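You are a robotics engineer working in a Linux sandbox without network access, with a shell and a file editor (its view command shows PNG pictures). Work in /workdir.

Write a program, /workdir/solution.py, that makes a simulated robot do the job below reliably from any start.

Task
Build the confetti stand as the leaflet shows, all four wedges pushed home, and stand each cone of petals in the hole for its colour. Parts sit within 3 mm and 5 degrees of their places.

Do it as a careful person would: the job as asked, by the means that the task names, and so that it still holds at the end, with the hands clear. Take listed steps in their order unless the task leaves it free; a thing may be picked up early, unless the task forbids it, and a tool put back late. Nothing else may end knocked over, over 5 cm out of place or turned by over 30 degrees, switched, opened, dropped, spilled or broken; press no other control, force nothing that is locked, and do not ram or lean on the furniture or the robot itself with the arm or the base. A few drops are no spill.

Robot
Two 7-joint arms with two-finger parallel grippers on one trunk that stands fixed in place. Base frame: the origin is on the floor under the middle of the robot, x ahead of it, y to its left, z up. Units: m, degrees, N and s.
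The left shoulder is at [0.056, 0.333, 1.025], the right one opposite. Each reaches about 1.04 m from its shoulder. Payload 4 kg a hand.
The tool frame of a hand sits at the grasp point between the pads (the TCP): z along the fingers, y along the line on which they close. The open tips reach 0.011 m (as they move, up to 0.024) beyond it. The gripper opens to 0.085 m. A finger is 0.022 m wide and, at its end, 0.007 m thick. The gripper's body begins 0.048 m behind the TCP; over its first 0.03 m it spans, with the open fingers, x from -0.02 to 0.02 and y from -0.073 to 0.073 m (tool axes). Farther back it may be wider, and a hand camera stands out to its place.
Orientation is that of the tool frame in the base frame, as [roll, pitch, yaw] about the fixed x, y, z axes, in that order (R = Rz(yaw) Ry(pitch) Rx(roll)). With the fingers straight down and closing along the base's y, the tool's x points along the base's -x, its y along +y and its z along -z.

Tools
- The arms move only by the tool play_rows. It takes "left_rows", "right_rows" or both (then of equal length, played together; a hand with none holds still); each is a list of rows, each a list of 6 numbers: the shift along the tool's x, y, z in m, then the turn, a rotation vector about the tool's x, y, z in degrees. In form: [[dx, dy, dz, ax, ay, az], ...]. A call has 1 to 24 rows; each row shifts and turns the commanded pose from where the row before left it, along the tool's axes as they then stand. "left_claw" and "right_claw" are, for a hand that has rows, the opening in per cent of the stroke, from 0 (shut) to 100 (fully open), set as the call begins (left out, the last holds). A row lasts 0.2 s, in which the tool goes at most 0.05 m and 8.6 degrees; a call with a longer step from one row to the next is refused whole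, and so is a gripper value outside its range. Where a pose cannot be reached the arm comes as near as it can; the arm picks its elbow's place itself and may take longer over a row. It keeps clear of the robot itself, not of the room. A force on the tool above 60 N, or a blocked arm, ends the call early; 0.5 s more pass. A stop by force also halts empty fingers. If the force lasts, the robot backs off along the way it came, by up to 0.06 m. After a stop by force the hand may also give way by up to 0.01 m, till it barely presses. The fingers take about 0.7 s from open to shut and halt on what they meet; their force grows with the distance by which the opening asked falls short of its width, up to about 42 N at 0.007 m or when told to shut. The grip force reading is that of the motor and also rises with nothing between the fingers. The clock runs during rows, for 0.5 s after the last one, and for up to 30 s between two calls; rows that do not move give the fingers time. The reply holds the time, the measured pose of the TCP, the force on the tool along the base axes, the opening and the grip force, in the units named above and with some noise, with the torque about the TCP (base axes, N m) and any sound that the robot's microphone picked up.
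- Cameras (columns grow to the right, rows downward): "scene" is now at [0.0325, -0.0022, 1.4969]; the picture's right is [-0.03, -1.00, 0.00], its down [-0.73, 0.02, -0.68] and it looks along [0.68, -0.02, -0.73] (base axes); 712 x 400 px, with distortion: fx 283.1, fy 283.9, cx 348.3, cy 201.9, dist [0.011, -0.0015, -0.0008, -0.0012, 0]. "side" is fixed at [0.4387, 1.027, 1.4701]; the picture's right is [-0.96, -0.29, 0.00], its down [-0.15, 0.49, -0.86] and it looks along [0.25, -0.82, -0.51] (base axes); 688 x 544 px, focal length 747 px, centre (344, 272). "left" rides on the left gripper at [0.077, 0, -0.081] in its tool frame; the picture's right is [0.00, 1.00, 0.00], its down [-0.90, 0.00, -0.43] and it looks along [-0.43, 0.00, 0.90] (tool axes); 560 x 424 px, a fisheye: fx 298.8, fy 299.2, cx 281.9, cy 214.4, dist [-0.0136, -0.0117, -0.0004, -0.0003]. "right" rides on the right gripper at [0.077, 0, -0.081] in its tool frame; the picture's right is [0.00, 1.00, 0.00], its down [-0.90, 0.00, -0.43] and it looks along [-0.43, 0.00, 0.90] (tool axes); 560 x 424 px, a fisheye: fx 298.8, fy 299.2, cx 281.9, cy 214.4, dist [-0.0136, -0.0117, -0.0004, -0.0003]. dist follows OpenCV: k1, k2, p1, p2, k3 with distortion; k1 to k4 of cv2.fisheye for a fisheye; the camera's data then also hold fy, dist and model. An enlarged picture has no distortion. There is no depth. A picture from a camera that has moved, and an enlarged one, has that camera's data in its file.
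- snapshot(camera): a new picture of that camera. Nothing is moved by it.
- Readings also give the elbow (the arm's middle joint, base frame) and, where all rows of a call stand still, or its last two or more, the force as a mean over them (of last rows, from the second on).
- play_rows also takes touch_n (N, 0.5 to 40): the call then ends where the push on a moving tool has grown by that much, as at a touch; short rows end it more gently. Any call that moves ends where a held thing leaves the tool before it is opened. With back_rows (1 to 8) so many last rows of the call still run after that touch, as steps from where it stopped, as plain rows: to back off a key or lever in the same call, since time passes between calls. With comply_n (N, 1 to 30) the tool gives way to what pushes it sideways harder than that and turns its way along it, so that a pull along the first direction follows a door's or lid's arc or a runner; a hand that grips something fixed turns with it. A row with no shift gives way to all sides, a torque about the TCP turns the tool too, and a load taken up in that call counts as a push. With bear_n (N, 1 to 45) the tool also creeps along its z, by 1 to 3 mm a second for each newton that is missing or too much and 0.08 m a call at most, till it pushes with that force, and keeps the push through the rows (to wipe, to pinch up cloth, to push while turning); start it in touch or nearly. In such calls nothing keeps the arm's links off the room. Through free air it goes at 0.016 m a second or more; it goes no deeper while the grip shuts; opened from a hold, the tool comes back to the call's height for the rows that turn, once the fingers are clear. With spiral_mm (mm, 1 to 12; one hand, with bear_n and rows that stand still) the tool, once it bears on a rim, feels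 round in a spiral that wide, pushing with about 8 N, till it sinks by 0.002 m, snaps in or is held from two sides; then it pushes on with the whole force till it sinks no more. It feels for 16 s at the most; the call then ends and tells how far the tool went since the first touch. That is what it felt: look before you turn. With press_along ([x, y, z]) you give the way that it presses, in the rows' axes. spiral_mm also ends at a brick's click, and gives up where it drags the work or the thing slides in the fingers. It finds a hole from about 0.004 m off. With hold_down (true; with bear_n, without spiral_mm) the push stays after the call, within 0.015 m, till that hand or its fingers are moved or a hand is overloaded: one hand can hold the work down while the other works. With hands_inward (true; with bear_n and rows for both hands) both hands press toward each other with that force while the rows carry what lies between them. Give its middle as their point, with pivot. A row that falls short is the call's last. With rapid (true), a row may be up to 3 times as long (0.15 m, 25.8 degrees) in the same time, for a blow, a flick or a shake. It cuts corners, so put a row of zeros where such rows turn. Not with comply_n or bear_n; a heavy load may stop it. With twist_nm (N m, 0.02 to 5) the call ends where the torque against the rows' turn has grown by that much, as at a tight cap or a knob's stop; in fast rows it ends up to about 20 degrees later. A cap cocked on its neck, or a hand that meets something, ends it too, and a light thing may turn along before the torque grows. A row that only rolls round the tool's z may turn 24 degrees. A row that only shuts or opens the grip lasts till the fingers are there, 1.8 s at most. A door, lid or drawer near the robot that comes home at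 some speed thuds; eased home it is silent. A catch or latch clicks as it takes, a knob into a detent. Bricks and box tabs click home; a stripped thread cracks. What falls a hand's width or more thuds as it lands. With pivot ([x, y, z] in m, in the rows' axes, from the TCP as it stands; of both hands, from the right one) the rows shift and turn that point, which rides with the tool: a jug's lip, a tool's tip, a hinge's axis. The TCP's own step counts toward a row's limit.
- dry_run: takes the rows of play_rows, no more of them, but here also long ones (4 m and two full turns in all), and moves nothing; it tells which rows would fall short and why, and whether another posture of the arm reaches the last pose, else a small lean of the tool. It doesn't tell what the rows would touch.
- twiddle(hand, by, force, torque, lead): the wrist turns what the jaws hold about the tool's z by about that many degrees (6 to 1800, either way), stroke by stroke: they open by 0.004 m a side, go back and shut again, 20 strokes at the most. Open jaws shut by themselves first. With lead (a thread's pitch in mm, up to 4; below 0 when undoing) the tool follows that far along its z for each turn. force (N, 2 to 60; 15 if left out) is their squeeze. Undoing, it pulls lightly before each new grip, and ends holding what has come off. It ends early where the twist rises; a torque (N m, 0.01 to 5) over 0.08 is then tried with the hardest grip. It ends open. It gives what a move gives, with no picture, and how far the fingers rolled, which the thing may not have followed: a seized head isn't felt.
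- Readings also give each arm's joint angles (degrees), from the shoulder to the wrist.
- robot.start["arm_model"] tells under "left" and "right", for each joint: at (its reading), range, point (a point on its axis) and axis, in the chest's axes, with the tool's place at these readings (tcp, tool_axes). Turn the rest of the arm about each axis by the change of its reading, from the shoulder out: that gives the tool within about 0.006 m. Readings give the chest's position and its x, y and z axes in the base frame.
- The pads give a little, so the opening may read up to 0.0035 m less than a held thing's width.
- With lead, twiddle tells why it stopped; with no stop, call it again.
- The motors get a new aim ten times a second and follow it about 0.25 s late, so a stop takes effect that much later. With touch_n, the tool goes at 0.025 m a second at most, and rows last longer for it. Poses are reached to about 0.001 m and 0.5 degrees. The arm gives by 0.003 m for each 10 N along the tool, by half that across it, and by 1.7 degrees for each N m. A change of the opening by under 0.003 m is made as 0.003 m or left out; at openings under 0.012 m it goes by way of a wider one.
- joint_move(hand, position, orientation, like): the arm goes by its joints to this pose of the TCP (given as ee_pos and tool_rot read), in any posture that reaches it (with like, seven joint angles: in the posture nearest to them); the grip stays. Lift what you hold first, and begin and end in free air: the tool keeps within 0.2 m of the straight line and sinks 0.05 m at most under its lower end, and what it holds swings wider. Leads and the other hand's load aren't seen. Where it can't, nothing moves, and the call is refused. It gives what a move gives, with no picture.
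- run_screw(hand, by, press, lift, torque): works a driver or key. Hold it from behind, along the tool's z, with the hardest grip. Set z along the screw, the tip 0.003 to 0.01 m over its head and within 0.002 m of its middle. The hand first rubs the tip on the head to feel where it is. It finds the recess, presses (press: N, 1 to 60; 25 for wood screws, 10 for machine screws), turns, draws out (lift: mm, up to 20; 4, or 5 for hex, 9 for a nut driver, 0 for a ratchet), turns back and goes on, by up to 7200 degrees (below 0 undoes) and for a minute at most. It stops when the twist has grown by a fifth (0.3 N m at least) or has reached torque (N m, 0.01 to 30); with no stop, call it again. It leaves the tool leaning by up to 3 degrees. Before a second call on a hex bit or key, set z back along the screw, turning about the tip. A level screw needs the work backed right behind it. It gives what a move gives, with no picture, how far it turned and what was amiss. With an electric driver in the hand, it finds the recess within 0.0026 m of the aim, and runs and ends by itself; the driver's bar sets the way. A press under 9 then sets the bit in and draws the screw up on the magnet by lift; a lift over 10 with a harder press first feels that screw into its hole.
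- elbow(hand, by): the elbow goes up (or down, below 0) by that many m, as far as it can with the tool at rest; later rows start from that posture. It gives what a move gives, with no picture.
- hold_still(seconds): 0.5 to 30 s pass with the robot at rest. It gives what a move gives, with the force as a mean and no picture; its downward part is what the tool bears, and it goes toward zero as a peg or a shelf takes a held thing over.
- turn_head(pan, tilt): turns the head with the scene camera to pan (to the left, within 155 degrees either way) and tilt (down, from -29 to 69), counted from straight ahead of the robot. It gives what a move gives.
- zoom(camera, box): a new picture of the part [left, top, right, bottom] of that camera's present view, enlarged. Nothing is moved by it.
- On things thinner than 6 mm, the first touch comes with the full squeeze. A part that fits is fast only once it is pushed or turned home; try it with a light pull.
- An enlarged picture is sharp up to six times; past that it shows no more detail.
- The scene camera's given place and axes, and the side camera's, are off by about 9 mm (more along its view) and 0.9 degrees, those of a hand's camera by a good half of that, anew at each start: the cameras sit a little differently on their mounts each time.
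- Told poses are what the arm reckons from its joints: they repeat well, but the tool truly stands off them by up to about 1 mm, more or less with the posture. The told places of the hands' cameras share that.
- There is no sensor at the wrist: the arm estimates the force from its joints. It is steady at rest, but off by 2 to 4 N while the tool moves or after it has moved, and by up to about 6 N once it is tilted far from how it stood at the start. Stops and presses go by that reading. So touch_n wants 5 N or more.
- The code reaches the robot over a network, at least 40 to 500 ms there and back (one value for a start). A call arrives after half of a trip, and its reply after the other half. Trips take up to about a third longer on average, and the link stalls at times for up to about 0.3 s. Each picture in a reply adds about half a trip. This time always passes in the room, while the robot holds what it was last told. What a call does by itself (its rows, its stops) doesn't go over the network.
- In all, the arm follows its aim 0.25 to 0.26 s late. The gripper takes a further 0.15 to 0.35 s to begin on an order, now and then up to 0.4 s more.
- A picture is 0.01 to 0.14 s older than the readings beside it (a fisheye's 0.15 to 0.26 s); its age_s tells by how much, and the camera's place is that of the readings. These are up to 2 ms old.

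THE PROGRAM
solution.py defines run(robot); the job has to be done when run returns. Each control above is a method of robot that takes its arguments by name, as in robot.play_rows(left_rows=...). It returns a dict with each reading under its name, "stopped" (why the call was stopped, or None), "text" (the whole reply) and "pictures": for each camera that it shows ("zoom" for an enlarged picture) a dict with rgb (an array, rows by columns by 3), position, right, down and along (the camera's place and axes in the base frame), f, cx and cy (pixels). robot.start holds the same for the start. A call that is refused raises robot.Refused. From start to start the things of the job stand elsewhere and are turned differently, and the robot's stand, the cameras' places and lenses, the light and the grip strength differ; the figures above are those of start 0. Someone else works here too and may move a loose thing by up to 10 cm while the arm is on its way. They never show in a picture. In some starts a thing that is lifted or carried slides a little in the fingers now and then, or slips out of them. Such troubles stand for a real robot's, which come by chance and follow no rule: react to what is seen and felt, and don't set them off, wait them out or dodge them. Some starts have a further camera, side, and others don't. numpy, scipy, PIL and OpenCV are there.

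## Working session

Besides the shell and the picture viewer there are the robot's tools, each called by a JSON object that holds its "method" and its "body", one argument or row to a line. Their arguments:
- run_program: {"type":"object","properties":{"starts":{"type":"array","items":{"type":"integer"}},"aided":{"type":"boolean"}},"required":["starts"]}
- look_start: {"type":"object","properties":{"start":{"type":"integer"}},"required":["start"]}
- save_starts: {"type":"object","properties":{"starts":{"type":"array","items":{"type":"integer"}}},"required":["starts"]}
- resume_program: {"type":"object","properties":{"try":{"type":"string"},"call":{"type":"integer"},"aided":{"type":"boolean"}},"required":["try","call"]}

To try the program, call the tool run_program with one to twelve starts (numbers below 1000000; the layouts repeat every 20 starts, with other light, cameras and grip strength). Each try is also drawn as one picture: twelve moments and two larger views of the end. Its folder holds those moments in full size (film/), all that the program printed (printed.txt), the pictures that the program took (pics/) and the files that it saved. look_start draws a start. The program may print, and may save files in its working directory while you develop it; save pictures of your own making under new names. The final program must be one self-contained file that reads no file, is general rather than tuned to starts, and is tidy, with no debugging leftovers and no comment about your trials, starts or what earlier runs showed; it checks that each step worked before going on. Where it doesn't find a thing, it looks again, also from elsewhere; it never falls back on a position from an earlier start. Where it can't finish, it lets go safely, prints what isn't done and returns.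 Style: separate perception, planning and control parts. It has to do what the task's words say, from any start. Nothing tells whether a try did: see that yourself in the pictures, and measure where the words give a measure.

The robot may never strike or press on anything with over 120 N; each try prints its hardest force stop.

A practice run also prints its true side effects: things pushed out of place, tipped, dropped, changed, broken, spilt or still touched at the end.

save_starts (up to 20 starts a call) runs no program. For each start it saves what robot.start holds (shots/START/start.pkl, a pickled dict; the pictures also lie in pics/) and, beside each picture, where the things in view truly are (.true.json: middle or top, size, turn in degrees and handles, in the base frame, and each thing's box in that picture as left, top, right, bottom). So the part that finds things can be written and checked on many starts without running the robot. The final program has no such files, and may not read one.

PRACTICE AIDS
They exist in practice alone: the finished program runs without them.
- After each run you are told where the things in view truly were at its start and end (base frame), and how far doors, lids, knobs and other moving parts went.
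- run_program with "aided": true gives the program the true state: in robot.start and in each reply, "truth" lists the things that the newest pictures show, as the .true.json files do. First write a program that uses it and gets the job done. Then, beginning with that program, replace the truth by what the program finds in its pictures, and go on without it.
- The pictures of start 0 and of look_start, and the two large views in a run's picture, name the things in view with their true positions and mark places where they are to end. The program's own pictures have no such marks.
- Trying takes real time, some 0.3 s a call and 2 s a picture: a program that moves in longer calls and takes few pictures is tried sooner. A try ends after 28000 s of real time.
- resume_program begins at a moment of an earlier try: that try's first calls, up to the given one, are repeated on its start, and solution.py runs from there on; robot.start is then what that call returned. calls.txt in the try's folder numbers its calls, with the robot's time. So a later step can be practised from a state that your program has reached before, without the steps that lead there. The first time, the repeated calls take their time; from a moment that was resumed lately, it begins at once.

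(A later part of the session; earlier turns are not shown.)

```bash
cd /workdir; cat dev/p2_perception.py dev/p2b_finding.py
```

```text
# ======================================================================================
# Perception: pictures, and fitting models to their edges
# ======================================================================================

def camera_pose(picture):
    axes = np.array([picture[key] for key in ("right", "down", "along")]).T
    return pose(Rotation.from_matrix(axes).as_matrix(), picture["position"])


def sight_lengths(eye, rays, spheres):
    """How far each ray from the eye goes before one of the spheres blocks it."""
    middles = spheres[:, :3] - eye
    slack = np.sum(middles ** 2, 1) - (spheres[:, 3] + MM) ** 2
    along = rays @ middles[slack > 0].T
    return np.where(along > np.sqrt(slack[slack > 0]), along, np.inf).min(1, initial=np.inf)


def painted(colours, paint):
    """Whether each colour has the hue of that paint."""
    hue, slack = HUES[paint]
    logs = np.log(colours + 8)
    return np.linalg.norm(logs[..., ::2] - logs[..., 1:2] - hue, axis=-1) < slack


class View:
    """An enlarged picture, the place of its camera, and how far it sees past the robot."""
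    CELL, BORDER, DIRECTIONS = 6, 5, 8

    def __init__(self, camera, picture, offset, mount, robot_spheres):
        self.camera, self.rgb = camera, picture["rgb"]
        self.told = camera_pose(picture)
        self.T = offset @ self.told @ mount
        self.f, self.centre = picture["f"], np.array([picture["cx"], picture["cy"]]) - 0.5
        self.size = np.array(self.rgb.shape[1::-1])
        cells = np.stack(np.meshgrid(*(np.arange(self.CELL / 2, n + self.CELL, self.CELL) for n in self.size)), -1)
        lengths = sight_lengths(self.T[:3, 3], self.rays(cells.reshape(-1, 2)), robot_spheres)
        self.sight = cv2.erode(lengths.reshape(cells.shape[:2]).astype(np.float32), np.ones((3, 3)))
        self.explained = np.zeros(self.rgb.shape[:2], np.uint8)
        self.cache = {}

    def rays(self, pixels):
        return unit(np.c_[(pixels - self.centre) / self.f, np.ones(len(pixels))]) @ self.T[:3, :3].T

    def project(self, points):
        local = apply(inverse(self.T), points)
        return local[..., :2] / np.maximum(local[..., 2:], MM) * self.f + self.centre

    def range(self, points):
        return np.linalg.norm(points - self.T[:3, 3], axis=-1)

    def shows(self, points):
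        """Whether each point is in the picture and not behind the robot."""
        pixels = self.project(points)
        inside = np.all((pixels > self.BORDER) & (pixels < self.size - 1 - self.BORDER), 1)
        cells = (np.clip(pixels, 0, self.size - 1) // self.CELL).astype(int)
        return inside & (self.range(points) < self.sight[cells[:, 1], cells[:, 0]])

    def sample(self, pixels, blur=1):
        """The colours at an array of rows of pixels."""
        if blur not in self.cache:
            self.cache[blur] = cv2.GaussianBlur(self.rgb.astype(np.float32), (0, 0), 0.7 * blur)
        return cv2.remap(self.cache[blur], pixels.astype(np.float32), None, cv2.INTER_LINEAR,
                         borderMode=cv2.BORDER_REPLICATE)

    def explain(self, things, paint=None):
        """Keeps the edges of these things out of later searches, and with a paint all that don't border on it."""
        if paint is not None:
            patches = painted(cv2.GaussianBlur(self.rgb.astype(np.float32), (0, 0), 0.8), paint).astype(np.uint8)
            self.explained |= 1 - cv2.dilate(cv2.erode(patches, np.ones((2, 2))), np.ones((9, 9)))
        for thing in things:
            radius = max(2, round(1.3 * MM * self.f / self.range(thing.middle)))
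            for pixel in visible_edges(self, thing, things, 4000)[1].round().astype(int).tolist():
                cv2.circle(self.explained, pixel, radius, 1, -1)
        self.cache = {}

    def nearness(self, tolerance):
        """By direction, row and column: the nearness to an edge that runs that way, less what chance gives."""
        if ("nearness", tolerance) not in self.cache:
            image = cv2.GaussianBlur(np.log(self.rgb.astype(np.float32) + 25), (0, 0), 1.0) * 1000
            dx, dy = cv2.Sobel(image, -1, 1, 0), cv2.Sobel(image, -1, 0, 1)
            strongest = np.argmax(dx ** 2 + dy ** 2, 2)[..., None]
            dx, dy = (np.take_along_axis(d, strongest, 2)[..., 0] for d in (dx, dy))
            floor = max(160.0, 2.5 * np.median(np.hypot(dx, dy)))
            edges = cv2.Canny(dx.astype(np.int16), dy.astype(np.int16), floor, 1.8 * floor, L2gradient=True) > 0
            edges &= self.explained == 0
            turns = np.arctan2(dx, -dy) / np.pi * self.DIRECTIONS
            maps = []
            for k in range(self.DIRECTIONS):
                alike = np.abs((turns - k + self.DIRECTIONS / 2) % self.DIRECTIONS - self.DIRECTIONS / 2) < 0.9
                distance = cv2.distanceTransform((~(edges & alike)).astype(np.uint8), cv2.DIST_L2, 3)
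                near = np.exp(-0.5 * np.minimum(distance / tolerance, 10) ** 2)
                maps.append(near - 0.8 * cv2.blur(near, (12 * tolerance,) * 2))
            self.cache["nearness", tolerance] = np.pad(maps, ((0, 0), (1, 1), (1, 1)))
        return self.cache["nearness", tolerance]

    def agreement(self, pixels, runs, tolerance):
        """For each row of pixels, the sum of their nearness to edges that run in the given directions."""
        ways = np.round(np.arctan2(runs[:, 1], runs[:, 0]) / np.pi * self.DIRECTIONS).astype(int) % self.DIRECTIONS
        pixels = np.clip(pixels + 1.5, 0, self.size + 1).astype(int)
        return self.nearness(tolerance)[ways, pixels[..., 1], pixels[..., 0]].sum(1)


def visible_edges(view, thing, scenery, limit):
    """Points on the thing's edges that the view should show (thing's frame), their pixels and their directions."""
    shape = thing.shape
    to_eye = unit(apply(inverse(thing.T), view.T[:3, 3]) - shape.points)
    a, b = np.sum(to_eye * shape.face_a, 1), np.sum(to_eye * shape.face_b, 1)
    sharp = np.sum(shape.face_a * shape.face_b, 1) < 0.9
    chosen = np.flatnonzero(np.where(sharp, np.maximum(a, b) > 0.05, a * b < 0))
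    chosen = chosen[view.shows(apply(thing.T, shape.points[chosen]))][:limit]
    lifted = apply(thing.T, shape.points[chosen] + unit(shape.face_a[chosen] + shape.face_b[chosen]) * 0.3 * MM)
    for other in scenery:
        if len(chosen):
            clear = ~other.shape.hides(other.T, lifted, view.T[:3, 3])
            chosen, lifted = chosen[clear], lifted[clear]
    points = shape.points[chosen]
    pixels = view.project(apply(thing.T, points))
    return points, pixels, unit(view.project(apply(thing.T, points + shape.tangents[chosen] * 0.1 * MM)) - pixels)


def likeness(views, thing, scenery):
    """The share of the thing's faces, just inside their edges, that the views show in its paint."""
    shape, found = thing.shape, [False]
    normals = np.vstack([shape.face_a[:500], shape.face_b[:500]])
    points = np.vstack([shape.points[:500] - 2.2 * MM * inward[:500] for inward in (shape.face_b, shape.face_a)])
    points, normals = apply(thing.T, points), normals @ thing.T[:3, :3].T
    for view in views:
        eye = view.T[:3, 3]
        seen = view.shows(points) & (np.sum(unit(eye - points) * normals, 1) > 0.35)
        for other in [thing, *scenery]:
            seen &= ~other.shape.hides(other.T, points + 2.5 * MM * normals, eye)
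        found += list(painted(view.sample(view.project(points)[None])[0], thing.paint)[seen])
    return np.mean(found)


class Match:
    """The edges that a view shows within some reach of a thing's model, each as a plane through the camera."""

    def __init__(self, view, thing, scenery, reach):
        self.view, self.thing = view, thing
        self.points, pixels, runs = visible_edges(view, thing, scenery, 400)
        self.count = len(self.points)
        if not self.count:
            return
        self.pixel = np.median(view.range(apply(thing.T, self.points))) / view.f
        self.noise = np.hypot(0.3 * self.pixel, 0.12 * MM)
        width = max(reach / self.pixel, 2.5)
        stride = int(2 ** max(0, np.ceil(np.log2(width / 12))))
        steps = np.arange(-round(width / stride) - 2, round(width / stride) + 3) * stride
        across = np.c_[-runs[:, 1], runs[:, 0]]
        lines = pixels[:, None] + steps[:, None] * across[:, None]
        profiles = np.mean([view.sample(lines + k * stride * runs[:, None], stride) for k in range(-2, 3)], 0)
        slopes = np.linalg.norm(profiles[:, 2:] - profiles[:, :-2], axis=2) \
            / (np.linalg.norm(profiles.mean(1), axis=1, keepdims=True) + 40)
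        inner = slopes[:, 1:-1]
        peaks = np.where((inner >= slopes[:, :-2]) & (inner >= slopes[:, 2:]), inner, 0)
        best = np.argmax(np.sqrt(peaks) * np.exp(-0.5 * (steps[2:-2] / (0.7 * width)) ** 2), 1)
        before, at, after = (slopes[np.arange(self.count), best + k] for k in range(3))
        fine = np.clip(0.5 * (before - after) / np.minimum(before - 2 * at + after, -1e-9), -1, 1)
        found = pixels + (steps[2:-2][best] + fine * stride)[:, None] * across
        self.planes = unit(np.c_[across, -np.sum(across * (found - view.centre), 1) / view.f])
        self.strength = np.clip((peaks[np.arange(self.count), best] - 0.015) / 0.045, 0, 1)

    def misses(self):
        return np.sum(apply(inverse(self.view.T) @ self.thing.T, self.points) * self.planes, 1)

    def hits(self):
        return np.sum(np.minimum(2 * self.strength, 1) * (np.abs(self.misses()) < 2.5 * self.noise))


class Freedom:
    """A way in which things or views may move together in a fit.

    The spread is what is expected along and about the axes of the frame (mm and degrees; 0 locks an axis).
    The frame is anything with a pose T; left out, each item moves in its own.
    """

    def __init__(self, items, spread, frame=None):
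        self.items, self.frame, self.moved = list(items), frame, np.eye(4)
        self.expect(spread)

    def expect(self, spread):
        self.spread = np.r_[np.array(spread[:3]) * MM, np.radians(spread[3:])]

    def used(self):
        """How far it has moved, counted in spreads."""
        return np.r_[self.moved[:3, 3], rotvec(self.moved[:3, :3])] / np.where(self.spread > 0, self.spread, np.inf)

    def slopes(self, match):
        """How the misses of a match change with each of the six axes."""
        slopes = np.zeros((match.count, 6))
        for item, sign in ((match.thing, 1), (match.view, -1)):
            if item in self.items:
                to_frame = inverse((self.frame or item).T)
                normals = match.planes @ (to_frame @ match.view.T)[:3, :3].T
                slopes += sign * np.c_[normals, np.cross(apply(to_frame @ match.thing.T, match.points), normals)]
        return slopes * self.spread

    def move(self, change):
        self.moved = self.moved @ change
        for item, frame in [(item, (self.frame or item).T) for item in self.items]:
            item.T = frame @ change @ inverse(frame) @ item.T


def adjust(views, things, freedoms, scenery, reaches=(4, 2.5, 1.5, 0.8), given=()):
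    """Moves the freedoms till the things' edges lie on those in the views, looking ever less far (mm) for them.

    Given matches are used in all rounds.
    Returns for each thing the share of its edge points that lie on an edge, and how many are in sight.
    """
    scenery = list(dict.fromkeys([*things, *scenery]))
    matches = []
    for reach in reaches:
        matches = given or [Match(view, thing, scenery, reach * MM) for view in views for thing in things]
        matches = [match for match in matches if match.count]
        for _ in range(3 if freedoms else 0):
            curvature = np.eye(6 * len(freedoms))
            pull = -np.concatenate([freedom.used() for freedom in freedoms])
            for match in matches:
                misses = match.misses()
                slopes = np.hstack([freedom.slopes(match) for freedom in freedoms])
                trust = 1 / (1 + (misses / max(0.5 * reach * MM, 2.5 * match.noise)) ** 2) ** 2
                weights = match.strength * trust * min(0.3, 40 / match.count) / max(match.noise, 0.2 * reach * MM) ** 2
                curvature += slopes.T @ (slopes * weights[:, None])
                pull -= slopes.T @ (weights * misses)
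            for freedom, step in zip(freedoms, np.linalg.solve(curvature, pull).reshape(-1, 6)):
                freedom.move(nudge(step * freedom.spread))
    counts = {thing: sum(match.count for match in matches if match.thing is thing) for thing in things}
    return {thing: (sum(match.hits() for match in matches if match.thing is thing) / max(count, 1), count)
            for thing, count in counts.items()}


def search(views, things, frame, span, turn, tolerance, scenery=()):
    """Tries the things all over the xy plane of a frame and turned about its z, as far as span (m) and turn (degrees).

    Returns the best moves with their scores, the best first.
    """
    line = np.linspace(-span, span, 2 * round(span / tolerance) + 1)
    offsets = np.array([(x, y, 0) for x in line for y in line]) @ frame[:3, :3].T
    radius = max(np.linalg.norm(thing.corners - frame[:3, 3], axis=1).max() for thing in things)
    found = []
    for angle in np.linspace(-turn, turn, 2 * round(np.radians(turn) * radius / (1.6 * tolerance)) + 1):
        move = frame @ pose(rot_z(angle)) @ inverse(frame)
        turned = [Thing(thing.name, thing.shape, move @ thing.T) for thing in things]
        total, count = np.zeros(len(offsets)), 0
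        for view in views:
            blur = max(1, round(0.7 * tolerance * view.f / view.range(frame[:3, 3])))
            for thing in turned:
                points, _, runs = visible_edges(view, thing, [*turned, *scenery], max(30, 240 // len(things)))
                total += view.agreement(view.project(apply(thing.T, points) + offsets[:, None]), runs, blur)
                count += len(points)
        best = np.argmax(total)
        found.append((total[best] / (count + 20), pose(None, offsets[best]) @ move))
    return sorted(found, key=lambda entry: -entry[0])


def matches_alone(view, things, scenery, span):
    """The matches of things that stand together, found as if only this view counted and might be off by span."""
    told, seen = view.T, [apply(thing.T, visible_edges(view, thing, scenery, 100)[0]) for thing in things]
    if span and sum(map(len, seen)) > 20:
        frame = Thing("frame", None, pose(view.T[:3, :3], np.vstack(seen).mean(0)))
        view.T = inverse(search([view], things, frame.T, span, 0, 0.001, scenery)[0][1]) @ view.T
        adjust([view], things, [Freedom([view], (2, 2, 2, 0.5, 0.5, 0.5), frame)], scenery, (2, 1.2))
    matches = [Match(view, thing, scenery, (1.0 if span else 2.0) * MM) for thing in things]
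    view.T = told
    return matches


# ======================================================================================
# Perception: finding the things
# ======================================================================================

ON_TABLE = (20, 20, 0, 0, 0, 8)                      # spreads for Freedom
ANYHOW = (20, 20, 20, 15, 15, 15)
ARM_ERROR = (0.6, 0.6, 0.6, 0.07, 0.07, 0.07)
TABLE_AREA = np.array(list(itertools.product((0.47, 1.0), (-0.6, 0.6), (TABLE, TABLE + 0.12))))
TABLE_SPOTS = [(x, y) for x in (0.64, 0.94) for y in (-0.45, -0.15, 0.15, 0.45)]


def move_all(things, move):
    for thing in things:
        thing.T = move @ thing.T


def overall(support):
    """The share of all edge points in sight that lie on an edge."""
    return sum(share * count for share, count in support.values()) / (sum(count for _, count in support.values()) + 20)


def sliding(things, spread):
    """The freedom of things that stand together to move about the middle of the first, in level axes."""
    frame = Thing("frame", None, shift(*things[0].middle))
    return Freedom([frame, *things], spread, frame)


def locate(views, things, spots, span, turn, tolerance, scenery=(), spread=ON_TABLE):
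    """Moves things that stand together to where the views show them, if the first is within span of one of the spots.

    Returns the share of their edges that the views bear out there.
    """
    frames, middle, found = [thing.T for thing in things], things[0].middle, []

    def put(move):
        for thing, T in zip(things, frames):
            thing.T = move @ T

    for spot in spots:
        to_spot = shift(*(np.asarray(spot)[:2] - middle[:2]))
        put(to_spot)
        centre = shift(*things[0].middle)
        found += [(score, move @ to_spot) for score, move in search(views, things, centre, span, turn, tolerance, scenery)]
    tried = []
    for _, move in sorted(found, key=lambda entry: -entry[0]):
        gaps = [apart(move @ frames[0], other @ frames[0]) for _, other in tried]
        if len(tried) < 4 and all(distance > 2.5 * tolerance or angle > 25 for distance, angle in gaps):
            put(move)
            centre, size = shift(*things[0].middle), things[0].shape.radius
            move_all(things, search(views, things, centre, 2.1 * tolerance, np.degrees(1.6 * tolerance / size),
                                    0.3 * tolerance, scenery)[0][1])
            support = adjust(views, things, [sliding(things, spread)], scenery,
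                             np.array([0.6, 0.4, 0.25, 0.15]) * tolerance / MM)
            tried.append((overall(support), things[0].T @ inverse(frames[0])))
    share, move = max(tried, key=lambda entry: entry[0])
    put(move)
    return share


def station_view(view, landmark, scenery):
    """Moves a view to where it shows the landmark best, nearer or farther too. Returns the freedom that moved it."""
    tried = []
    for nearer in (0, 0.025, -0.025, 0.05, -0.05):
        view.T, station = view.told, Freedom([view], (15, 15, 25, 1.2, 1.2, 1.2))
        station.move(shift(*nearer * apply(inverse(view.T), landmark[0].middle)))
        for span, turn, tolerance in ((0.048, 3, 0.006), (0.008, 1.5, 0.002)):
            move = search([view], landmark, shift(*landmark[0].T[:3, 3]), span, turn, tolerance, scenery)[0][1]
            station.move(inverse(view.T) @ inverse(move) @ view.T)
        tried.append((overall(adjust([view], landmark, [station], scenery, (7, 5, 3.5, 2.5, 1.5))), view.T, station))
    _, view.T, station = max(tried, key=lambda entry: entry[0])
    return station


def calibrate(views, groups, scenery):
    """Finds how each camera sits on its mount from views of the same groups of things, which it places as well.

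    The first group serves as the landmark. Returns the mounts and the share of edges of the group that fits worst.
    """
    things = [thing for group in groups for thing in group]
    stations = [station_view(view, groups[0], scenery) for view in views]
    for group in groups[1:]:
        locate(views, group, [group[0].middle], 0.04, 3, 0.006, scenery=[t for t in scenery if t not in group])
    adjust(views, things, [*stations, *(Freedom(group, (5, 5, 0, 0, 0, 1), group[0]) for group in groups[1:])],
           scenery, (5, 3.5, 2.5, 1.5))
    for view, station in zip(views, stations):
        station.expect(np.array(ARM_ERROR) / (20 if view.camera == "scene" else 1))
    mounts = {view.camera: np.eye(4) for view in views}
    for _ in range(2):
        cameras = {camera: Freedom([view for view in views if view.camera == camera], (10, 10, 20, 1, 1, 1))
                   for camera in mounts}
        places = [Freedom(group, (30, 30, 0, 0, 0, 3), group[0]) for group in groups]
        play = [Freedom([thing], (0.4, 0.4, 0.1, 0, 0, 0.15)) for group in groups for thing in group[1:]]
        support = adjust(views, things, [*cameras.values(), *stations, *places, *play], scenery, (2.5, 1.5, 0.8))
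        mounts = {camera: mounts[camera] @ freedom.moved for camera, freedom in cameras.items()}
        for view in views:
            view.T = view.told @ mounts[view.camera]
        stations = [Freedom([view], ARM_ERROR) for view in views if view.camera != "scene"]
    return mounts, min(overall({thing: support[thing] for thing in group}) for group in groups)


def locate_fallen(views, thing, starts, spot, span, turn, tolerance, scenery, spread, enough=1.0):
    """Like locate for one thing that may lie in any of the ways that the starting poses give, till a share is enough.

    The best finds are gone over again more finely, also upside down, since the boards then look nearly the same.
    """
    flip = shift(*thing.shape.middle) @ pose(rot_y(180)) @ shift(*-thing.shape.middle)
    tried = []

    def judge(reaches):
        support = adjust(views, [thing], [sliding([thing], spread)], scenery, reaches)
        skin = apply(thing.T, thing.shape.skin())
        inside = max(np.mean(distances(skin, other) < MM) for other in scenery if other.name in RESTS)
        double = any(distances(thing.middle[None], other)[0] <= 0 for other in scenery if other.name == thing.name)
        possible = inside < 0.4 and not double and skin[:, 2].min() > TABLE - 0.003 \
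            and likeness(views, thing, scenery) > 0.55
        tried.append((overall(support) * possible, thing.T))
        tried.sort(key=lambda entry: -entry[0])

    for thing.T in starts:
        locate(views, [thing], [spot], span, turn, tolerance, scenery, spread)
        judge((1.5 * tolerance / MM, 2.5, 1.5, 0.8))
        if tried[0][0] > enough:
            break
    for thing.T in [T @ half for _, T in tried[:3] for half in (np.eye(4), flip)] if tolerance > 0.002 else ():
        move_all([thing], search(views, [thing], shift(*thing.middle), 0.036, 1.5, 0.0015, scenery)[0][1])
        judge((2.5, 1.5, 0.8))
    share, thing.T = tried[0]
    return share


def wedge_spots(view, scenery):
    """Where the view shows red-brown patches of a wedge's size, the likeliest first, each on the top that bears it."""
    colours = np.log(cv2.GaussianBlur(view.rgb.astype(np.float32), (0, 0), 0.8) + 12)
    redness = colours @ np.float32((1, -1.5, 0.5))
    table, known = np.zeros((2, *redness.shape), np.uint8)
    cv2.fillConvexPoly(table, cv2.convexHull(view.project(TABLE_AREA).round().astype(np.int32)), 1)
    for thing in scenery:
        if thing.name in ("wedge", "cone", "leaflet"):
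            cv2.fillConvexPoly(known, cv2.convexHull(view.project(thing.corners).round().astype(np.int32)), 1)
    patches = (redness > np.median(redness[table > 0]) + 0.17) & (table > known)
    _, _, sizes, middles = cv2.connectedComponentsWithStats(cv2.morphologyEx(patches.astype(np.uint8), cv2.MORPH_OPEN,
                                                                             np.ones((2, 2))))
    found, eye = [], view.T[:3, 3]
    for area, ray in zip(sizes[1:, cv2.CC_STAT_AREA], view.rays(middles[1:])):
        heights = np.arange(TABLE + 0.15, TABLE, -MM)
        points = eye + ray * ((heights + 0.007 - eye[2]) / min(ray[2], -0.1))[:, None]
        below = np.min([distances(points - (0, 0, 0.0075), thing) for thing in scenery], 0) < 0
        spot = points[np.argmax(below) if below.any() else -1]
        oddness = abs(np.log(area * (view.range(spot) / view.f / MM) ** 2 / 400))
        if oddness < 1.6 and view.shows(spot[None])[0]:
            found.append((oddness, spot))
    return [spot for _, spot in sorted(found, key=lambda entry: entry[0])]


def face_sign(views, sign, scenery):
    """Turns the sign's model so that its front is the lettered face. Returns whether a view showed a face well."""
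    for view in views:
        facing = unit(apply(inverse(sign.T), view.T[:3, 3]) - SIGN.middle)[0]
        line = apply(sign.T, [np.array([3 * np.sign(facing), y, z]) * MM for z in (24, 30) for y in range(-96, 96, 2)])
        seen = view.shows(line) & ~np.any([thing.shape.hides(thing.T, line, view.T[:3, 3]) for thing in scenery], 0)
        seen = seen[1:] & seen[:-1]
        if abs(facing) > 0.2 and seen.sum() > 80:
            jumps = np.abs(np.diff(np.log(view.sample(view.project(line)[None])[0].sum(1) + 30)))[seen]
            if (np.mean(jumps > 0.15) > 0.1) != (facing < 0):
                sign.T = sign.T @ HALF_TURN
            return True
    return False


def mean_colour(view, T, radius, scenery):
    """The colour of a disc in the xy plane of T, or None where the view doesn't show it."""
    disc = apply(T, [(*point, 0) for share in (0.3, 0.65, 1) for point in circle(0, 0, radius * share, 16)])
    if not view.shows(disc).all() or any(thing.shape.hides(thing.T, disc, view.T[:3, 3]).any() for thing in scenery):
        return None
    return view.sample(view.project(disc)[None])[0].mean(0)


def sort_colours(colours):
    """Names each colour red, pink or white by how pale it is among the others; None if they don't fall into three."""
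    if any(colour is None for colour in colours):
        return None
    paleness = np.array([colour[1] / colour[0] for colour in colours])
    ordered = np.sort(paleness)
    gaps = np.diff(ordered)
    widest = np.argsort(-gaps)
    if gaps[widest[1]] < 1.5 * gaps[widest[2]]:
        return None
    return [("red", "pink", "white")[np.sum(value > ordered[widest[:2]])] for value in paleness]


def read_leaflet(view, leaflet, scenery):
    """The colour that the leaflet's view from above gives for each hole, by (tier, y)."""
    holes = [(tier, y) for tier in TIERS for y in HOLES]
    spots = [np.r_[PLAN_MIDDLE + PLAN_SCALE * np.array([-y, TIERS[tier][0]]), 1] * MM for tier, y in holes]
    names = sort_colours([mean_colour(view, leaflet.T @ pose(SHEET_AXES.T) @ shift(*spot), 0.005, scenery)
                          for spot in spots])
    return names and dict(zip(holes, names))


def read_cones(view, cones):
    """Notes the colour of each cone, if the view tells them apart."""
    for cone, name in zip(cones, sort_colours([mean_colour(view, cone.T, 0.012, []) for cone in cones]) or ()):
        cone.paint = name
```

```bash
cd /workdir; cat dev/p3_planning.py
```

```text
# ======================================================================================
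# Planning
# ======================================================================================

POSTURES = np.radians([[0, 40, 0, 70, 0, bend, 0] for bend in (40, -40)])    # postures that all others keep close to
EASY = np.radians([100, 130, 80, 150, 110, 115, 125])   # past these angles the arm starts to swing its elbow
HOME = {name: pose(pointing(0, 15), (0.54, y, 1.07)) for name, y in (("left", 0.46), ("right", -0.46))}
HAND_CAMERA = pose(np.array([[0, 1, 0], [-0.9027, 0, -0.4303], [-0.4303, 0, 0.9027]]).T, (0.0767, 0, -0.0812))
TABLE_TOP = Thing("table", Shape([box((-400, 400), (-700, 700), (-40, 0))], spacing=500), shift(0.87, 0, TABLE))


class Chain:
    """The joints of one arm."""

    def __init__(self, start, name):
        model = start["arm_model"][name]
        chest = pose(np.array(start["chest axes"]).T, start["chest position"])
        self.zero, self.limits = np.radians(model["at"]), np.radians(model["range"])
        self.points, self.axes = apply(chest, model["point"]), unit(np.array(model["axis"]) @ chest[:3, :3].T)
        self.tool = chest @ pose(Rotation.from_matrix(np.array(model["tool_axes"]).T).as_matrix(), model["tcp"])

    def forward(self, q):
        """The tool's pose, and a point on each joint's axis with that axis."""
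        T, points, axes = np.eye(4), [], []
        for point, axis, angle in zip(self.points, self.axes, q - self.zero):
            points.append(apply(T, point))
            axes.append(T[:3, :3] @ axis)
            turn = rot(axis * angle)
            T = T @ pose(turn, point - turn @ point)
        return T @ self.tool, np.array(points), np.array(axes)

    def solve(self, goal, q, rounds=6, relaxing=0):
        """The joint angles for a pose, by least motion from q and drawn back to it at first; None if out of reach."""
        rest = q
        for i in range(rounds):
            T, points, axes = self.forward(q)
            miss = np.r_[goal[:3, 3] - T[:3, 3], 0.3 * rotvec(goal[:3, :3] @ T[:3, :3].T)]
            if i >= relaxing and np.linalg.norm(miss) < 0.5 * MM:
                inside = np.all(q > self.limits[:, 0] + 0.05) and np.all(q < self.limits[:, 1] - 0.05)
                return q if inside and q[3] > np.radians(14) else None
            slopes = np.vstack([np.cross(axes, T[:3, 3] - points).T, 0.3 * axes.T])
            solver = slopes.T @ np.linalg.inv(slopes @ slopes.T + 1e-4 * np.eye(6))
            step = solver @ miss + (i < relaxing) * (np.eye(7) - solver @ slopes) @ (rest - q) * 0.3
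            q = np.clip(q + step * min(1, 0.4 / np.abs(step).max()), *self.limits.T)
        return None

    def posture(self, goal):
        """The easiest posture for a pose; None if there is none."""
        found = []
        for rest in POSTURES:
            q = self.solve(goal, rest, 26, 12)
            if q is not None and strain([q]) < -0.3:
                return q
            found += [] if q is None else [q]
        return min(found, key=lambda q: strain([q]), default=None)

    def swing(self, start, q, goal, end, step):
        """The rows of a move from start to goal in which all joints turn evenly from the posture q to the posture end."""
        shares = np.linspace(0, 1, 25)
        poses = [self.forward(q + (end - q) * share)[0] for share in shares]
        first, last = start @ inverse(poses[0]), goal @ inverse(poses[-1])
        gone = np.cumsum([0] + [max(np.divide(apart(a, b), (step, 7.5))) for a, b in zip(poses, poses[1:])])
        return [blend(first, last, share) @ self.forward(q + (end - q) * share)[0]
                for share in np.interp(easing(gone[-1]) * gone[-1], gone, shares)]

    def paths(self, knots, q, step):
        """Yields the rows and postures of ways through the knots: on straight lines, then with even turns of the joints."""
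        legs = list(zip(knots, knots[1:]))
        for straight in (True, False)[:1 + any(apart(a, b)[1] > 20 for a, b in legs)]:
            poses, postures = [], [q]
            for a, b in legs:
                end = None if straight or apart(a, b)[1] <= 20 else self.posture(b)
                rows = stride(a, b, step) if end is None else self.swing(a, postures[-1], b, end, step)
                followed = self.follow(postures[-1], rows)
                if followed is None:
                    break
                poses, postures = poses + rows, postures + followed
            else:
                yield poses, postures[1:]

    def follow(self, q, poses):
        """The postures along a path that starts from q; None if the arm can't follow it."""
        postures = []
        for T in poses:
            last, q = q, self.solve(T, q)
            if q is None or np.abs(q - last).max() > 0.6:
                return None
            postures.append(q)
        return postures

    def spheres(self, q):
        """The arm from the shoulder to the gripper's body as spheres."""
        T, points, _ = self.forward(q)
        knots = [points[1], points[3], points[5], apply(T, (0, 0, -0.11))]
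        middles = np.vstack([np.linspace(a, b, n) for a, b, n in zip(knots, knots[1:], (11, 9, 6))])
        return np.c_[middles, np.repeat([0.056, 0.05, 0.046], (11, 9, 6))]


def strain(postures):
    """How far the postures go past the easy angles. A nearly straight wrist must not be rolled far either."""
    sizes = np.abs(postures)
    return max((sizes - EASY).max(), (sizes[:, 4] - 2 * sizes[:, 5] - np.radians(45)).max())


def placed(T, spheres):
    return np.c_[apply(T, spheres[:, :3]), spheres[:, 3]]


def gap_between(spheres, others):
    return (cdist(spheres[:, :3], others[:, :3]) - others[:, 3] - spheres[:, 3:]).min()


def easing(length):
    """The share that is done after each row of a move that starts and ends gently; at full speed it takes length rows."""
    for count in itertools.count(1):
        speeds = np.minimum(1, np.minimum(np.arange(1, count + 1), np.arange(count, 0, -1)) * 0.4)
        if speeds.sum() >= length:
            return np.cumsum(speeds) / speeds.sum()


def stride(start, end, step=0.045, turn=8.0):
    """The rows of a straight move."""
    return [blend(start, end, share) for share in easing(max(np.divide(apart(start, end), (step, turn))))]


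def looking(target, heading, down, distance, roll=0.0):
    """The tool pose from which its camera sees the target just over the fingers."""
    sight = rot_x(12) @ (0, 0, 1)
    tool = pose(pointing(heading, 90 - down + 25.5 - 12))
    ray = (tool @ HAND_CAMERA)[:3, :3] @ sight
    tool[:3, :3] = rot(ray * np.radians(roll)) @ tool[:3, :3]
    tool[:3, 3] = np.asarray(target) - distance * ray - tool[:3, :3] @ HAND_CAMERA[:3, 3]
    return tool


class Grip:
    """A way to hold a part: the tool's pose and the way out from it in the part's frame, and the openings (mm)."""

    def __init__(self, T, way_out, width, opening, squeeze=0):
        self.T, self.way_out = T, np.array(way_out) * MM
        self.width, self.opening, self.squeeze = width * MM, opening * MM, squeeze * MM

    def _like(self, T, way_out):
        return Grip(T, way_out / MM, self.width / MM, self.opening / MM, self.squeeze / MM)

    def leaving(self, way_out):
        return self._like(self.T, np.array(way_out) * MM)

    def turned(self, turn):
        return self._like(turn @ self.T, turn[:3, :3] @ self.way_out)

    def mirrored(self):
        """The grip as the other hand would take it."""
        mirror = np.diag([1.0, -1.0, 1.0, 1.0])
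        return self._like(mirror @ self.T @ mirror, self.way_out * (1, -1, 1))

    def at(self, part_pose, out=0.0):
        return part_pose @ shift(*self.way_out * out) @ self.T

    def approach(self, part_pose):
        return [self.at(part_pose, out) for out in (1, 0.7, 0.4, 0.2, 0)]


def tool_at(position, heading, lean, roll=0.0):
    return pose(pointing(heading, lean, roll), np.array(position) * MM)


def tip_grip(tip, width, opening, way_out=(0, 0, 35)):
    """The grip with the middle between the fingers' ends at that pose."""
    return Grip(tip @ shift(z=-fingertip(width * MM)), way_out, width, opening)


def edge_grips(spots, width, across, normal, thickness, leans=(0,)):
    """Grips for a plate that lies flat: by two opposite edges, from either face, the tips just short of the other."""
    grips = []
    for lean, spot, face, roll in itertools.product(leans, spots, (1, -1), (1, -1)):
        y, z = roll * np.array(across), face * np.array(normal)
        depth = thickness / 2 - 1 - 11 * np.sin(np.radians(abs(lean)))
        tip = pose(np.c_[np.cross(y, z), y, z] @ rot_y(lean), (spot + z * depth) * MM)
        grips.append(tip_grip(tip, width, width + 10, -45 * z))
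    return grips


def side_grip(lean):
    return Grip(tool_at((5, 0, 113), 0, lean), (-35, 0, 45), 9, 32)


def board_grip(y, z, heading=90):
    """By the faces of the rail or the sign, from above."""
    return Grip(tool_at((0, y, z), heading, 25), (0, 0, 55), 5, 24)


def shelf_grip(y, heading=90):
    """By the long edges, from above."""
    return Grip(tool_at((0, y, 7), heading, 10), (0, 0, 50), 56, 69)


def wedge_grip(heading, lean, y=-5.9, width=12, opening=23):
    """By the head's back and front, with one fingertip just over the shank."""
    return tip_grip(tool_at((0, y, 8.7 + 4 * np.tan(np.radians(lean))), heading, lean), width, opening)


def wedge_grips_from_above(up):
    """By two free faces of the head, for a wedge that lies with that axis up."""
    level = WEDGE.resting(up)
    head = apply(level, np.array([0, -5.9, 7.3]) * MM) / MM
    for heading, lean in itertools.product((0, 90, 180, 270), (0, 15)):
        tip = inverse(level) @ tool_at((*head[:2], 3 + 11 * np.sin(np.radians(lean))), heading, lean)
        if abs(tip[1, 1]) < 0.5:
            yield tip_grip(tip, np.abs(tip[:3, 1]) @ (15.4, 0, 14.6), 26, 35 * np.array(up))


def wedge_grips_to_tip(up):
    """The axis that is up once a wedge has been tipped from that one toward upright, and grips that can do it."""
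    if up[0]:
        after, tip, width = UPRIGHT, tool_at((2.3 * up[0], -5.9, 10.4), 90 + 90 * up[0], 45), 12
    elif up[1]:
        after, tip, width = UPRIGHT, tool_at((0, -2.5, 7), -90, 45), 15.4
    else:
        after, tip, width = (0, 1, 0), tool_at((0, -4.8, 5.3), -90, 135), 15.4
    return after, [tip_grip(tip @ pose(rot_z(roll)), width, width + 9, 35 * np.array(up)) for roll in (0, 180)]


def cone_grip(heading, lean, opening=53):
    """By the rim, closing only as far as the paper bears."""
    return Grip(tool_at((0, 0, 0), heading, lean) @ shift(z=-0.008), (0, 0, 50), 41.5, opening, 40.8)


class Handling:
    """How a kind of plate is fitted.

    It goes in with the given hand and grip, or their mirror image; the spare grips only pick it up to hand it over.
    Its seat takes it for the depth at the joints. It is lined up to the tolerance, and the hand stops short of the
    seat by so much (all mm, in its frame).
    """

    def __init__(self, hand, grip, spares, depth, joints, tolerance, short=-1):
        self.uses = [(hand, grip), ("left" if hand == "right" else "right", grip.mirrored())]
        self.spares, self.depth, self.joints, self.tolerance = spares, depth * MM, np.array(joints) * MM, tolerance
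        self.short = short * MM


def board_spares(height):
    return [board_grip(y, z, heading) for y, z, heading in itertools.product((-85, 85), [height], (90, -90))] \
        + edge_grips([(0, end * y, height / 2) for y in (85, 45, 112, 138) for end in (-1, 1)],
                     height, (0, 0, 1), (1, 0, 0), 5)


SIDE_SPARES = [*edge_grips([(-81, 0, 18)], 36, (0, 0, 1), (0, 1, 0), 9, (0, -15, 15)),
               *edge_grips([(78.1, 0, 152)], 24, (1, 0, 0), (0, 1, 0), 9, (0, -15, 15, -30, 30)),
               *(Grip(tool_at((78, 0, 175), heading, lean), (0, 0, 50), 9, 28)
                 for lean in (0, 30) for heading in (0, 180))]

HANDLING = {
    "side": Handling("right", side_grip(50), SIDE_SPARES, TENON_DEPTH, [(0, 0, -5)], (1.5, 1.5, 2.5)),
    "rail": Handling("right", board_grip(-10, 40), board_spares(30), 26, [(0, -SPAN, 0), (0, SPAN, 0)], (1.3, 1.2, 2.5)),
    "shelf": Handling("left", Grip(tool_at((-21, 24, -4.5), 0, 90, -90), (-50, 0, 0), 9, 22),
                      [shelf_grip(y, heading) for y in (-80, 80) for heading in (90, -90)]
                      + edge_grips([(0, y, -4.5) for y in (-72, 72)], 56, (1, 0, 0), (0, 0, 1), 9),
                      TAB_HEIGHT, [(0, -SPAN, -9), (0, SPAN, -9)], (1.5, 0.5, 2)),
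    "sign": Handling("left", Grip(tool_at((0, 10, 26), 0, 82, -90) @ shift(z=-0.010), (-50, 0, 0), 52, 63),
                     board_spares(52), 25.6, [(0, -SPAN, 0), (0, SPAN, 0)], (1.3, 1.2, 2.5), short=3),
}

PULLING_GAP = 0.02

# Where the middle of a part may be when it changes hands, and how it may be turned there, the least turned first.
MEETING_SPOTS = [(0.67, 0, 0.967), (0.58, 0, 1.0)]
MEETING_TURNS = sorted((rot_z(yaw) @ rot_y(pitch) @ rot_x(roll) for yaw in range(-135, 181, 45)
                        for pitch in (0, -45, 45) for roll in (0, -45, 45, -90, 90)), key=lambda turn: -np.trace(turn))


class Planner:
    """Finds poses and routes that keep an arm and its load clear of the things and of the other arm."""
    MARGIN, ARMS_APART = 0.02, 0.015

    def __init__(self, arms, things):
        self.arms, self.things = arms, things
        self.random = np.random.default_rng(0)

    def other(self, arm):
        return next(other for other in self.arms if other is not arm)

    def room(self, arm, poses, postures, gap, load=None, ignore=(), alone=False):
        """The clearance at each pose. The load is a shape with its pose in the tool frame."""
        hand = hand_spheres(gap)
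        if load is not None:
            skin = apply(load[1], load[0].skin())
            hand = np.vstack([hand, np.c_[skin, np.zeros(len(skin))]])
        spheres = np.vstack([np.vstack([placed(T, hand), arm.chain.spheres(q)]) for T, q in zip(poses, postures)])
        obstacles = [thing for thing in [TABLE_TOP, *self.things] if thing is not arm.held and thing not in ignore]
        room = np.min([distances(spheres[:, :3], thing) for thing in obstacles], 0) - spheres[:, 3]
        if not alone:
            body = self.other(arm).spheres()
            near = np.flatnonzero(np.all((spheres[:, :3] > body[:, :3].min(0) - 0.16)
                                         & (spheres[:, :3] < body[:, :3].max(0) + 0.16), 1))
            between = (cdist(spheres[near, :3], body[:, :3]) - body[:, 3]).min(1) - spheres[near, 3]
            room[near] = np.minimum(room[near], between - self.ARMS_APART)
        return room.reshape(len(poses), -1).min(1)

    def ease(self, arm, poses, gap, ignore=()):
        """How well the arm gets through some poses that follow each other closely, the other arm left aside:
        the least clearance, up to 4 mm, less something for a strained posture. Over 0 will do."""
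        first = arm.chain.posture(poses[0])
        postures = None if first is None else arm.chain.follow(first, poses)
        if postures is None:
            return -1.0
        room = self.room(arm, poses, postures, gap, None, ignore, alone=True).min()
        return min(room, 4 * MM) - 5 * MM * max(0, strain(postures) + 0.3)

    def fit(self, arm, grip, part, part_pose, opening=None):
        """The ease with which the arm gets at the part, were it at that pose."""
        if grip.at(part_pose)[2, 2] > 0.35:
            return -1.0
        return self.ease(arm, grip.approach(part_pose), opening or grip.opening, ignore=[part])

    def pick(self, parts, uses, seat):
        """The first of the uses (arm, grip) that can take one of the parts as it is, with that part and its pose.

        Earlier parts are preferred, and poses that have to turn less on the way to the seat.
        """
        for arm, grip in uses:
            options = [(min(ease, 3 * MM) - 0.3 * MM * k - 5e-6 * apart(part.T @ turn, seat)[1], part, part.T @ turn)
                       for k, part in enumerate(parts) for turn in SYMMETRIES[part.name]
                       if (ease := self.fit(arm, grip, part, part.T @ turn)) > 0]
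            if options:
                return arm, grip, *max(options, key=lambda option: option[0])[1:]
        return None

    def cone_slants(self, arm, seat, ignore):
        """The headings and leans of the hand with which it can stand a cone in that seat, the roomiest first."""
        def ease(slant):
            way = [cone_grip(*slant).at(seat, out) for out in (2.2, 1.4, 0.7, 0.3, 0)]
            return round(self.ease(arm, way, 0.047, ignore), 4)

        slants = [max(((heading, lean) for heading in (-40, -30, -50, -20, -60)), key=ease) for lean in (40, 30, 50, 60)]
        return [slant for slant in sorted(slants, key=lambda slant: -ease(slant)) if ease(slant) > -2 * MM]

    def pick_to_pass(self, parts, uses, spares):
        """Like pick, for a grip from which the part can be handed over to one of the uses."""
        for least in (1.5 * MM, 0):
            for (taker, _), part in itertools.product(uses, parts):
                arm = self.other(taker)
                for grip in spares:
                    if self.fit(arm, grip, part, part.T) > least and any(self.meetings(arm, grip, part, uses)):
                        return arm, grip, part, part.T
        return None

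    def clearing(self, part, spares):
        """A way to pull a plate that lies hemmed in to where a hand can grip it, with two fingertips on its face.

        Returns the arm and the tool's poses at the start and at the end of the pull, or None.
        """
        others = [thing for thing in self.things if thing is not part and not thing.lost]
        normal = part.T[:3, :3] @ part.up

        def room(T):
            return min(distances(apply(T, part.shape.skin()), thing).min() for thing in others)

        lengthwise = part.T[:3, np.argmax(np.ptp(part.shape.corners, axis=0))]
        heading = np.degrees(np.arctan2(lengthwise[1], lengthwise[0]))
        face = part.middle + normal * np.ptp(part.shape.corners @ part.up) / 2
        presses = [pose(pointing(heading + turn, 0), face + aside * lengthwise) @ pose(rot_y(lean))
                   @ shift(z=-fingertip(PULLING_GAP) - 0.011 * np.sin(np.radians(abs(lean))))
                   for aside in (0, -0.05, 0.05) for lean in (0, -20, 20) for turn in (90, -90, 0, 180)]
        tightest = min(room(part.T), 0) - MM
        for length, turn in itertools.product((0.025, 0.05, 0.075, 0.1, 0.13), range(0, 360, 6)):
            move = length * rot_z(heading + turn)[:, 0]
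            end = shift(*move) @ part.laid
            if (turn % 30 and 12 < turn % 180 < 168) or np.any(np.abs(part.middle + move - (0.76, 0, 0))[:2] > (0.2, 0.52)) \
                    or any(room(T) < tightest for T in [end, *(shift(*move * k / 4) @ part.T for k in (1, 2, 3))]):
                continue
            if any(self.fit(arm, grip, part, end) > 2.5 * MM for arm in self.arms[::-1] for grip in spares):
                sunk = move + (end - part.T)[2] @ (*part.shape.middle, 1) * np.array([0, 0, 1])
                for arm, start in itertools.product(self.arms[::-1], presses):
                    way = [shift(z=0.04) @ start, *(shift(*sunk * share) @ start for share in (0, 0.3, 0.6, 1))]
                    if self.ease(arm, [shift(z=0.002) @ T for T in way], PULLING_GAP, [part]) > MM:
                        return arm, start, shift(*move) @ start
        return None

    def meetings(self, giver, giving, part, uses):
        """Yields ways to pass a part to the other hand: its grip, the turn of the part's frame, and that frame's pose."""
        taker = self.other(giver)

        def body(arm, grip, T):
            tool = grip.at(T)
            outward = tool[1, 2] * np.sign(HOME[arm.name][1, 3])
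            if tool[0, 2] < -0.35 or outward > 0.5 or self.fit(arm, grip, part, T) <= 0:
                return None
            q, hand = arm.chain.posture(tool), hand_spheres(grip.opening)
            return q if q is None else np.vstack([placed(tool, hand), placed(grip.at(T, 1), hand), arm.chain.spheres(q)])

        for rotation, spot in itertools.product(MEETING_TURNS, MEETING_SPOTS):
            T = pose(rotation, spot - rotation @ part.shape.middle)
            for taking in (grip for arm, grip in uses if arm is taker):
                receiving = body(taker, taking, T)
                for turn in SYMMETRIES[part.name] if receiving is not None else ():
                    passing = body(giver, giving.turned(inverse(turn)), T)
                    if passing is not None and gap_between(passing, receiving) > self.ARMS_APART + 2 * MM:
                        yield taking, turn, T

    def route(self, arm, goal, step, gap):
        """The rows of a clear way from where the arm is to the goal; None if there is none."""
        load = None if arm.held is None else (arm.held.shape, arm.grip)
        end = arm.chain.posture(goal)
        if end is None or self.room(arm, [goal], [end], gap, load)[0] < 0:
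            return None
        unavoidable, found = max(strain([arm.q, end]), -0.4), []
        for vias in self._detours(arm, goal):
            for poses, postures in arm.chain.paths([arm.T, *vias, goal], arm.q, step):
                if self._spills(arm, poses):
                    continue
                room = self.room(arm, [arm.T, *poses], [arm.q, *postures], gap, load)
                gone = np.cumsum([apart(a, b)[0] for a, b in zip([arm.T, *poses], poses)])
                wanted = np.minimum(room[0] + 0.1 * gone, max(room[-1], 2 * MM) + 0.1 * (gone[-1] - gone)) - 2 * MM
                if np.all(room[1:] >= np.minimum(wanted, self.MARGIN)):
                    excess = max(0, strain(postures) - unavoidable) \
                        + max(0, strain(postures[-1:]) - max(strain([end]), -0.4))
                    found.append((excess + 0.01 * len(poses), poses))
                    if excess < 0.2:
                        return poses
            if len(found) > 5:
                break
        return min(found, key=lambda entry: entry[0])[1] if found else None

    @staticmethod
    def _spills(arm, poses):
        """Whether a cone would lean further on the way than at its ends."""
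        if arm.held is None or arm.held.name != "cone":
            return False
        upright = [(T @ arm.grip)[2, 2] for T in [arm.T, *poses]]
        return min(upright) < min(upright[0], upright[-1]) - 0.03

    def _detours(self, arm, goal):
        start = arm.T
        yield []
        for height in max(start[2, 3], goal[2, 3]) + np.array([0.0, 0.04, 0.09, 0.15]):
            for back, nearer in ((0, 0), (0.06, 0), (0, 0.09)):
                ends = [T @ shift(z=-back) for T in (start, goal)]
                over = [shift(-nearer * (T[0, 3] > 0.7), 0, max(0, height - T[2, 3])) @ T for T in ends]
                knots = [start, ends[0], *over, ends[1], goal]
                yield [b for a, b in zip(knots, knots[1:-1]) if apart(a, b)[0] > 2 * MM and apart(b, goal)[0] > 2 * MM]
        for attempt in range(80):
            ends = [pose(None, self.random.uniform((-0.1, -0.04, 0), (0, 0.04, 0.15))) @ T for T in (start, goal)]
            middle = blend(blend(start, goal, self.random.uniform(0.3, 0.7)), HOME[arm.name], self.random.uniform())
            yield [ends[0], middle, ends[1]] if attempt % 2 else ends

    def viewpoint(self, arm, target, choices, eyes=()):
        """The first of the choices (heading, angle down, distance) from which the arm has a free sight of the target
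        and leaves that of the other eyes free."""
        for choice in choices:
            T = looking(target, *choice)
            postures = arm.chain.follow(arm.q, stride(arm.T, T, 0.06, 10))
            if postures is None or strain(postures) > 0 or self.room(arm, [T], postures[-1:], arm.gap)[0] < self.MARGIN:
                continue
            q = postures[-1]
            body = np.vstack([placed(T, hand_spheres(arm.gap)), arm.chain.spheres(q)])
            worker = self.other(arm)
            if gap_between(body, worker.spheres()) < 0.06 \
                    or (worker.held and (distances(body[:, :3], worker.held) - body[:, 3]).min() < 0.05):
                continue
            sights = [((T @ HAND_CAMERA)[:3, 3], worker.spheres()), *((eye, body) for eye in eyes)]
            if all(sight_lengths(eye, unit(target - eye)[None], spheres + (0, 0, 0, 0.008))[0]
                   > np.linalg.norm(target - eye) for eye, spheres in sights):
                return T
        return None
```

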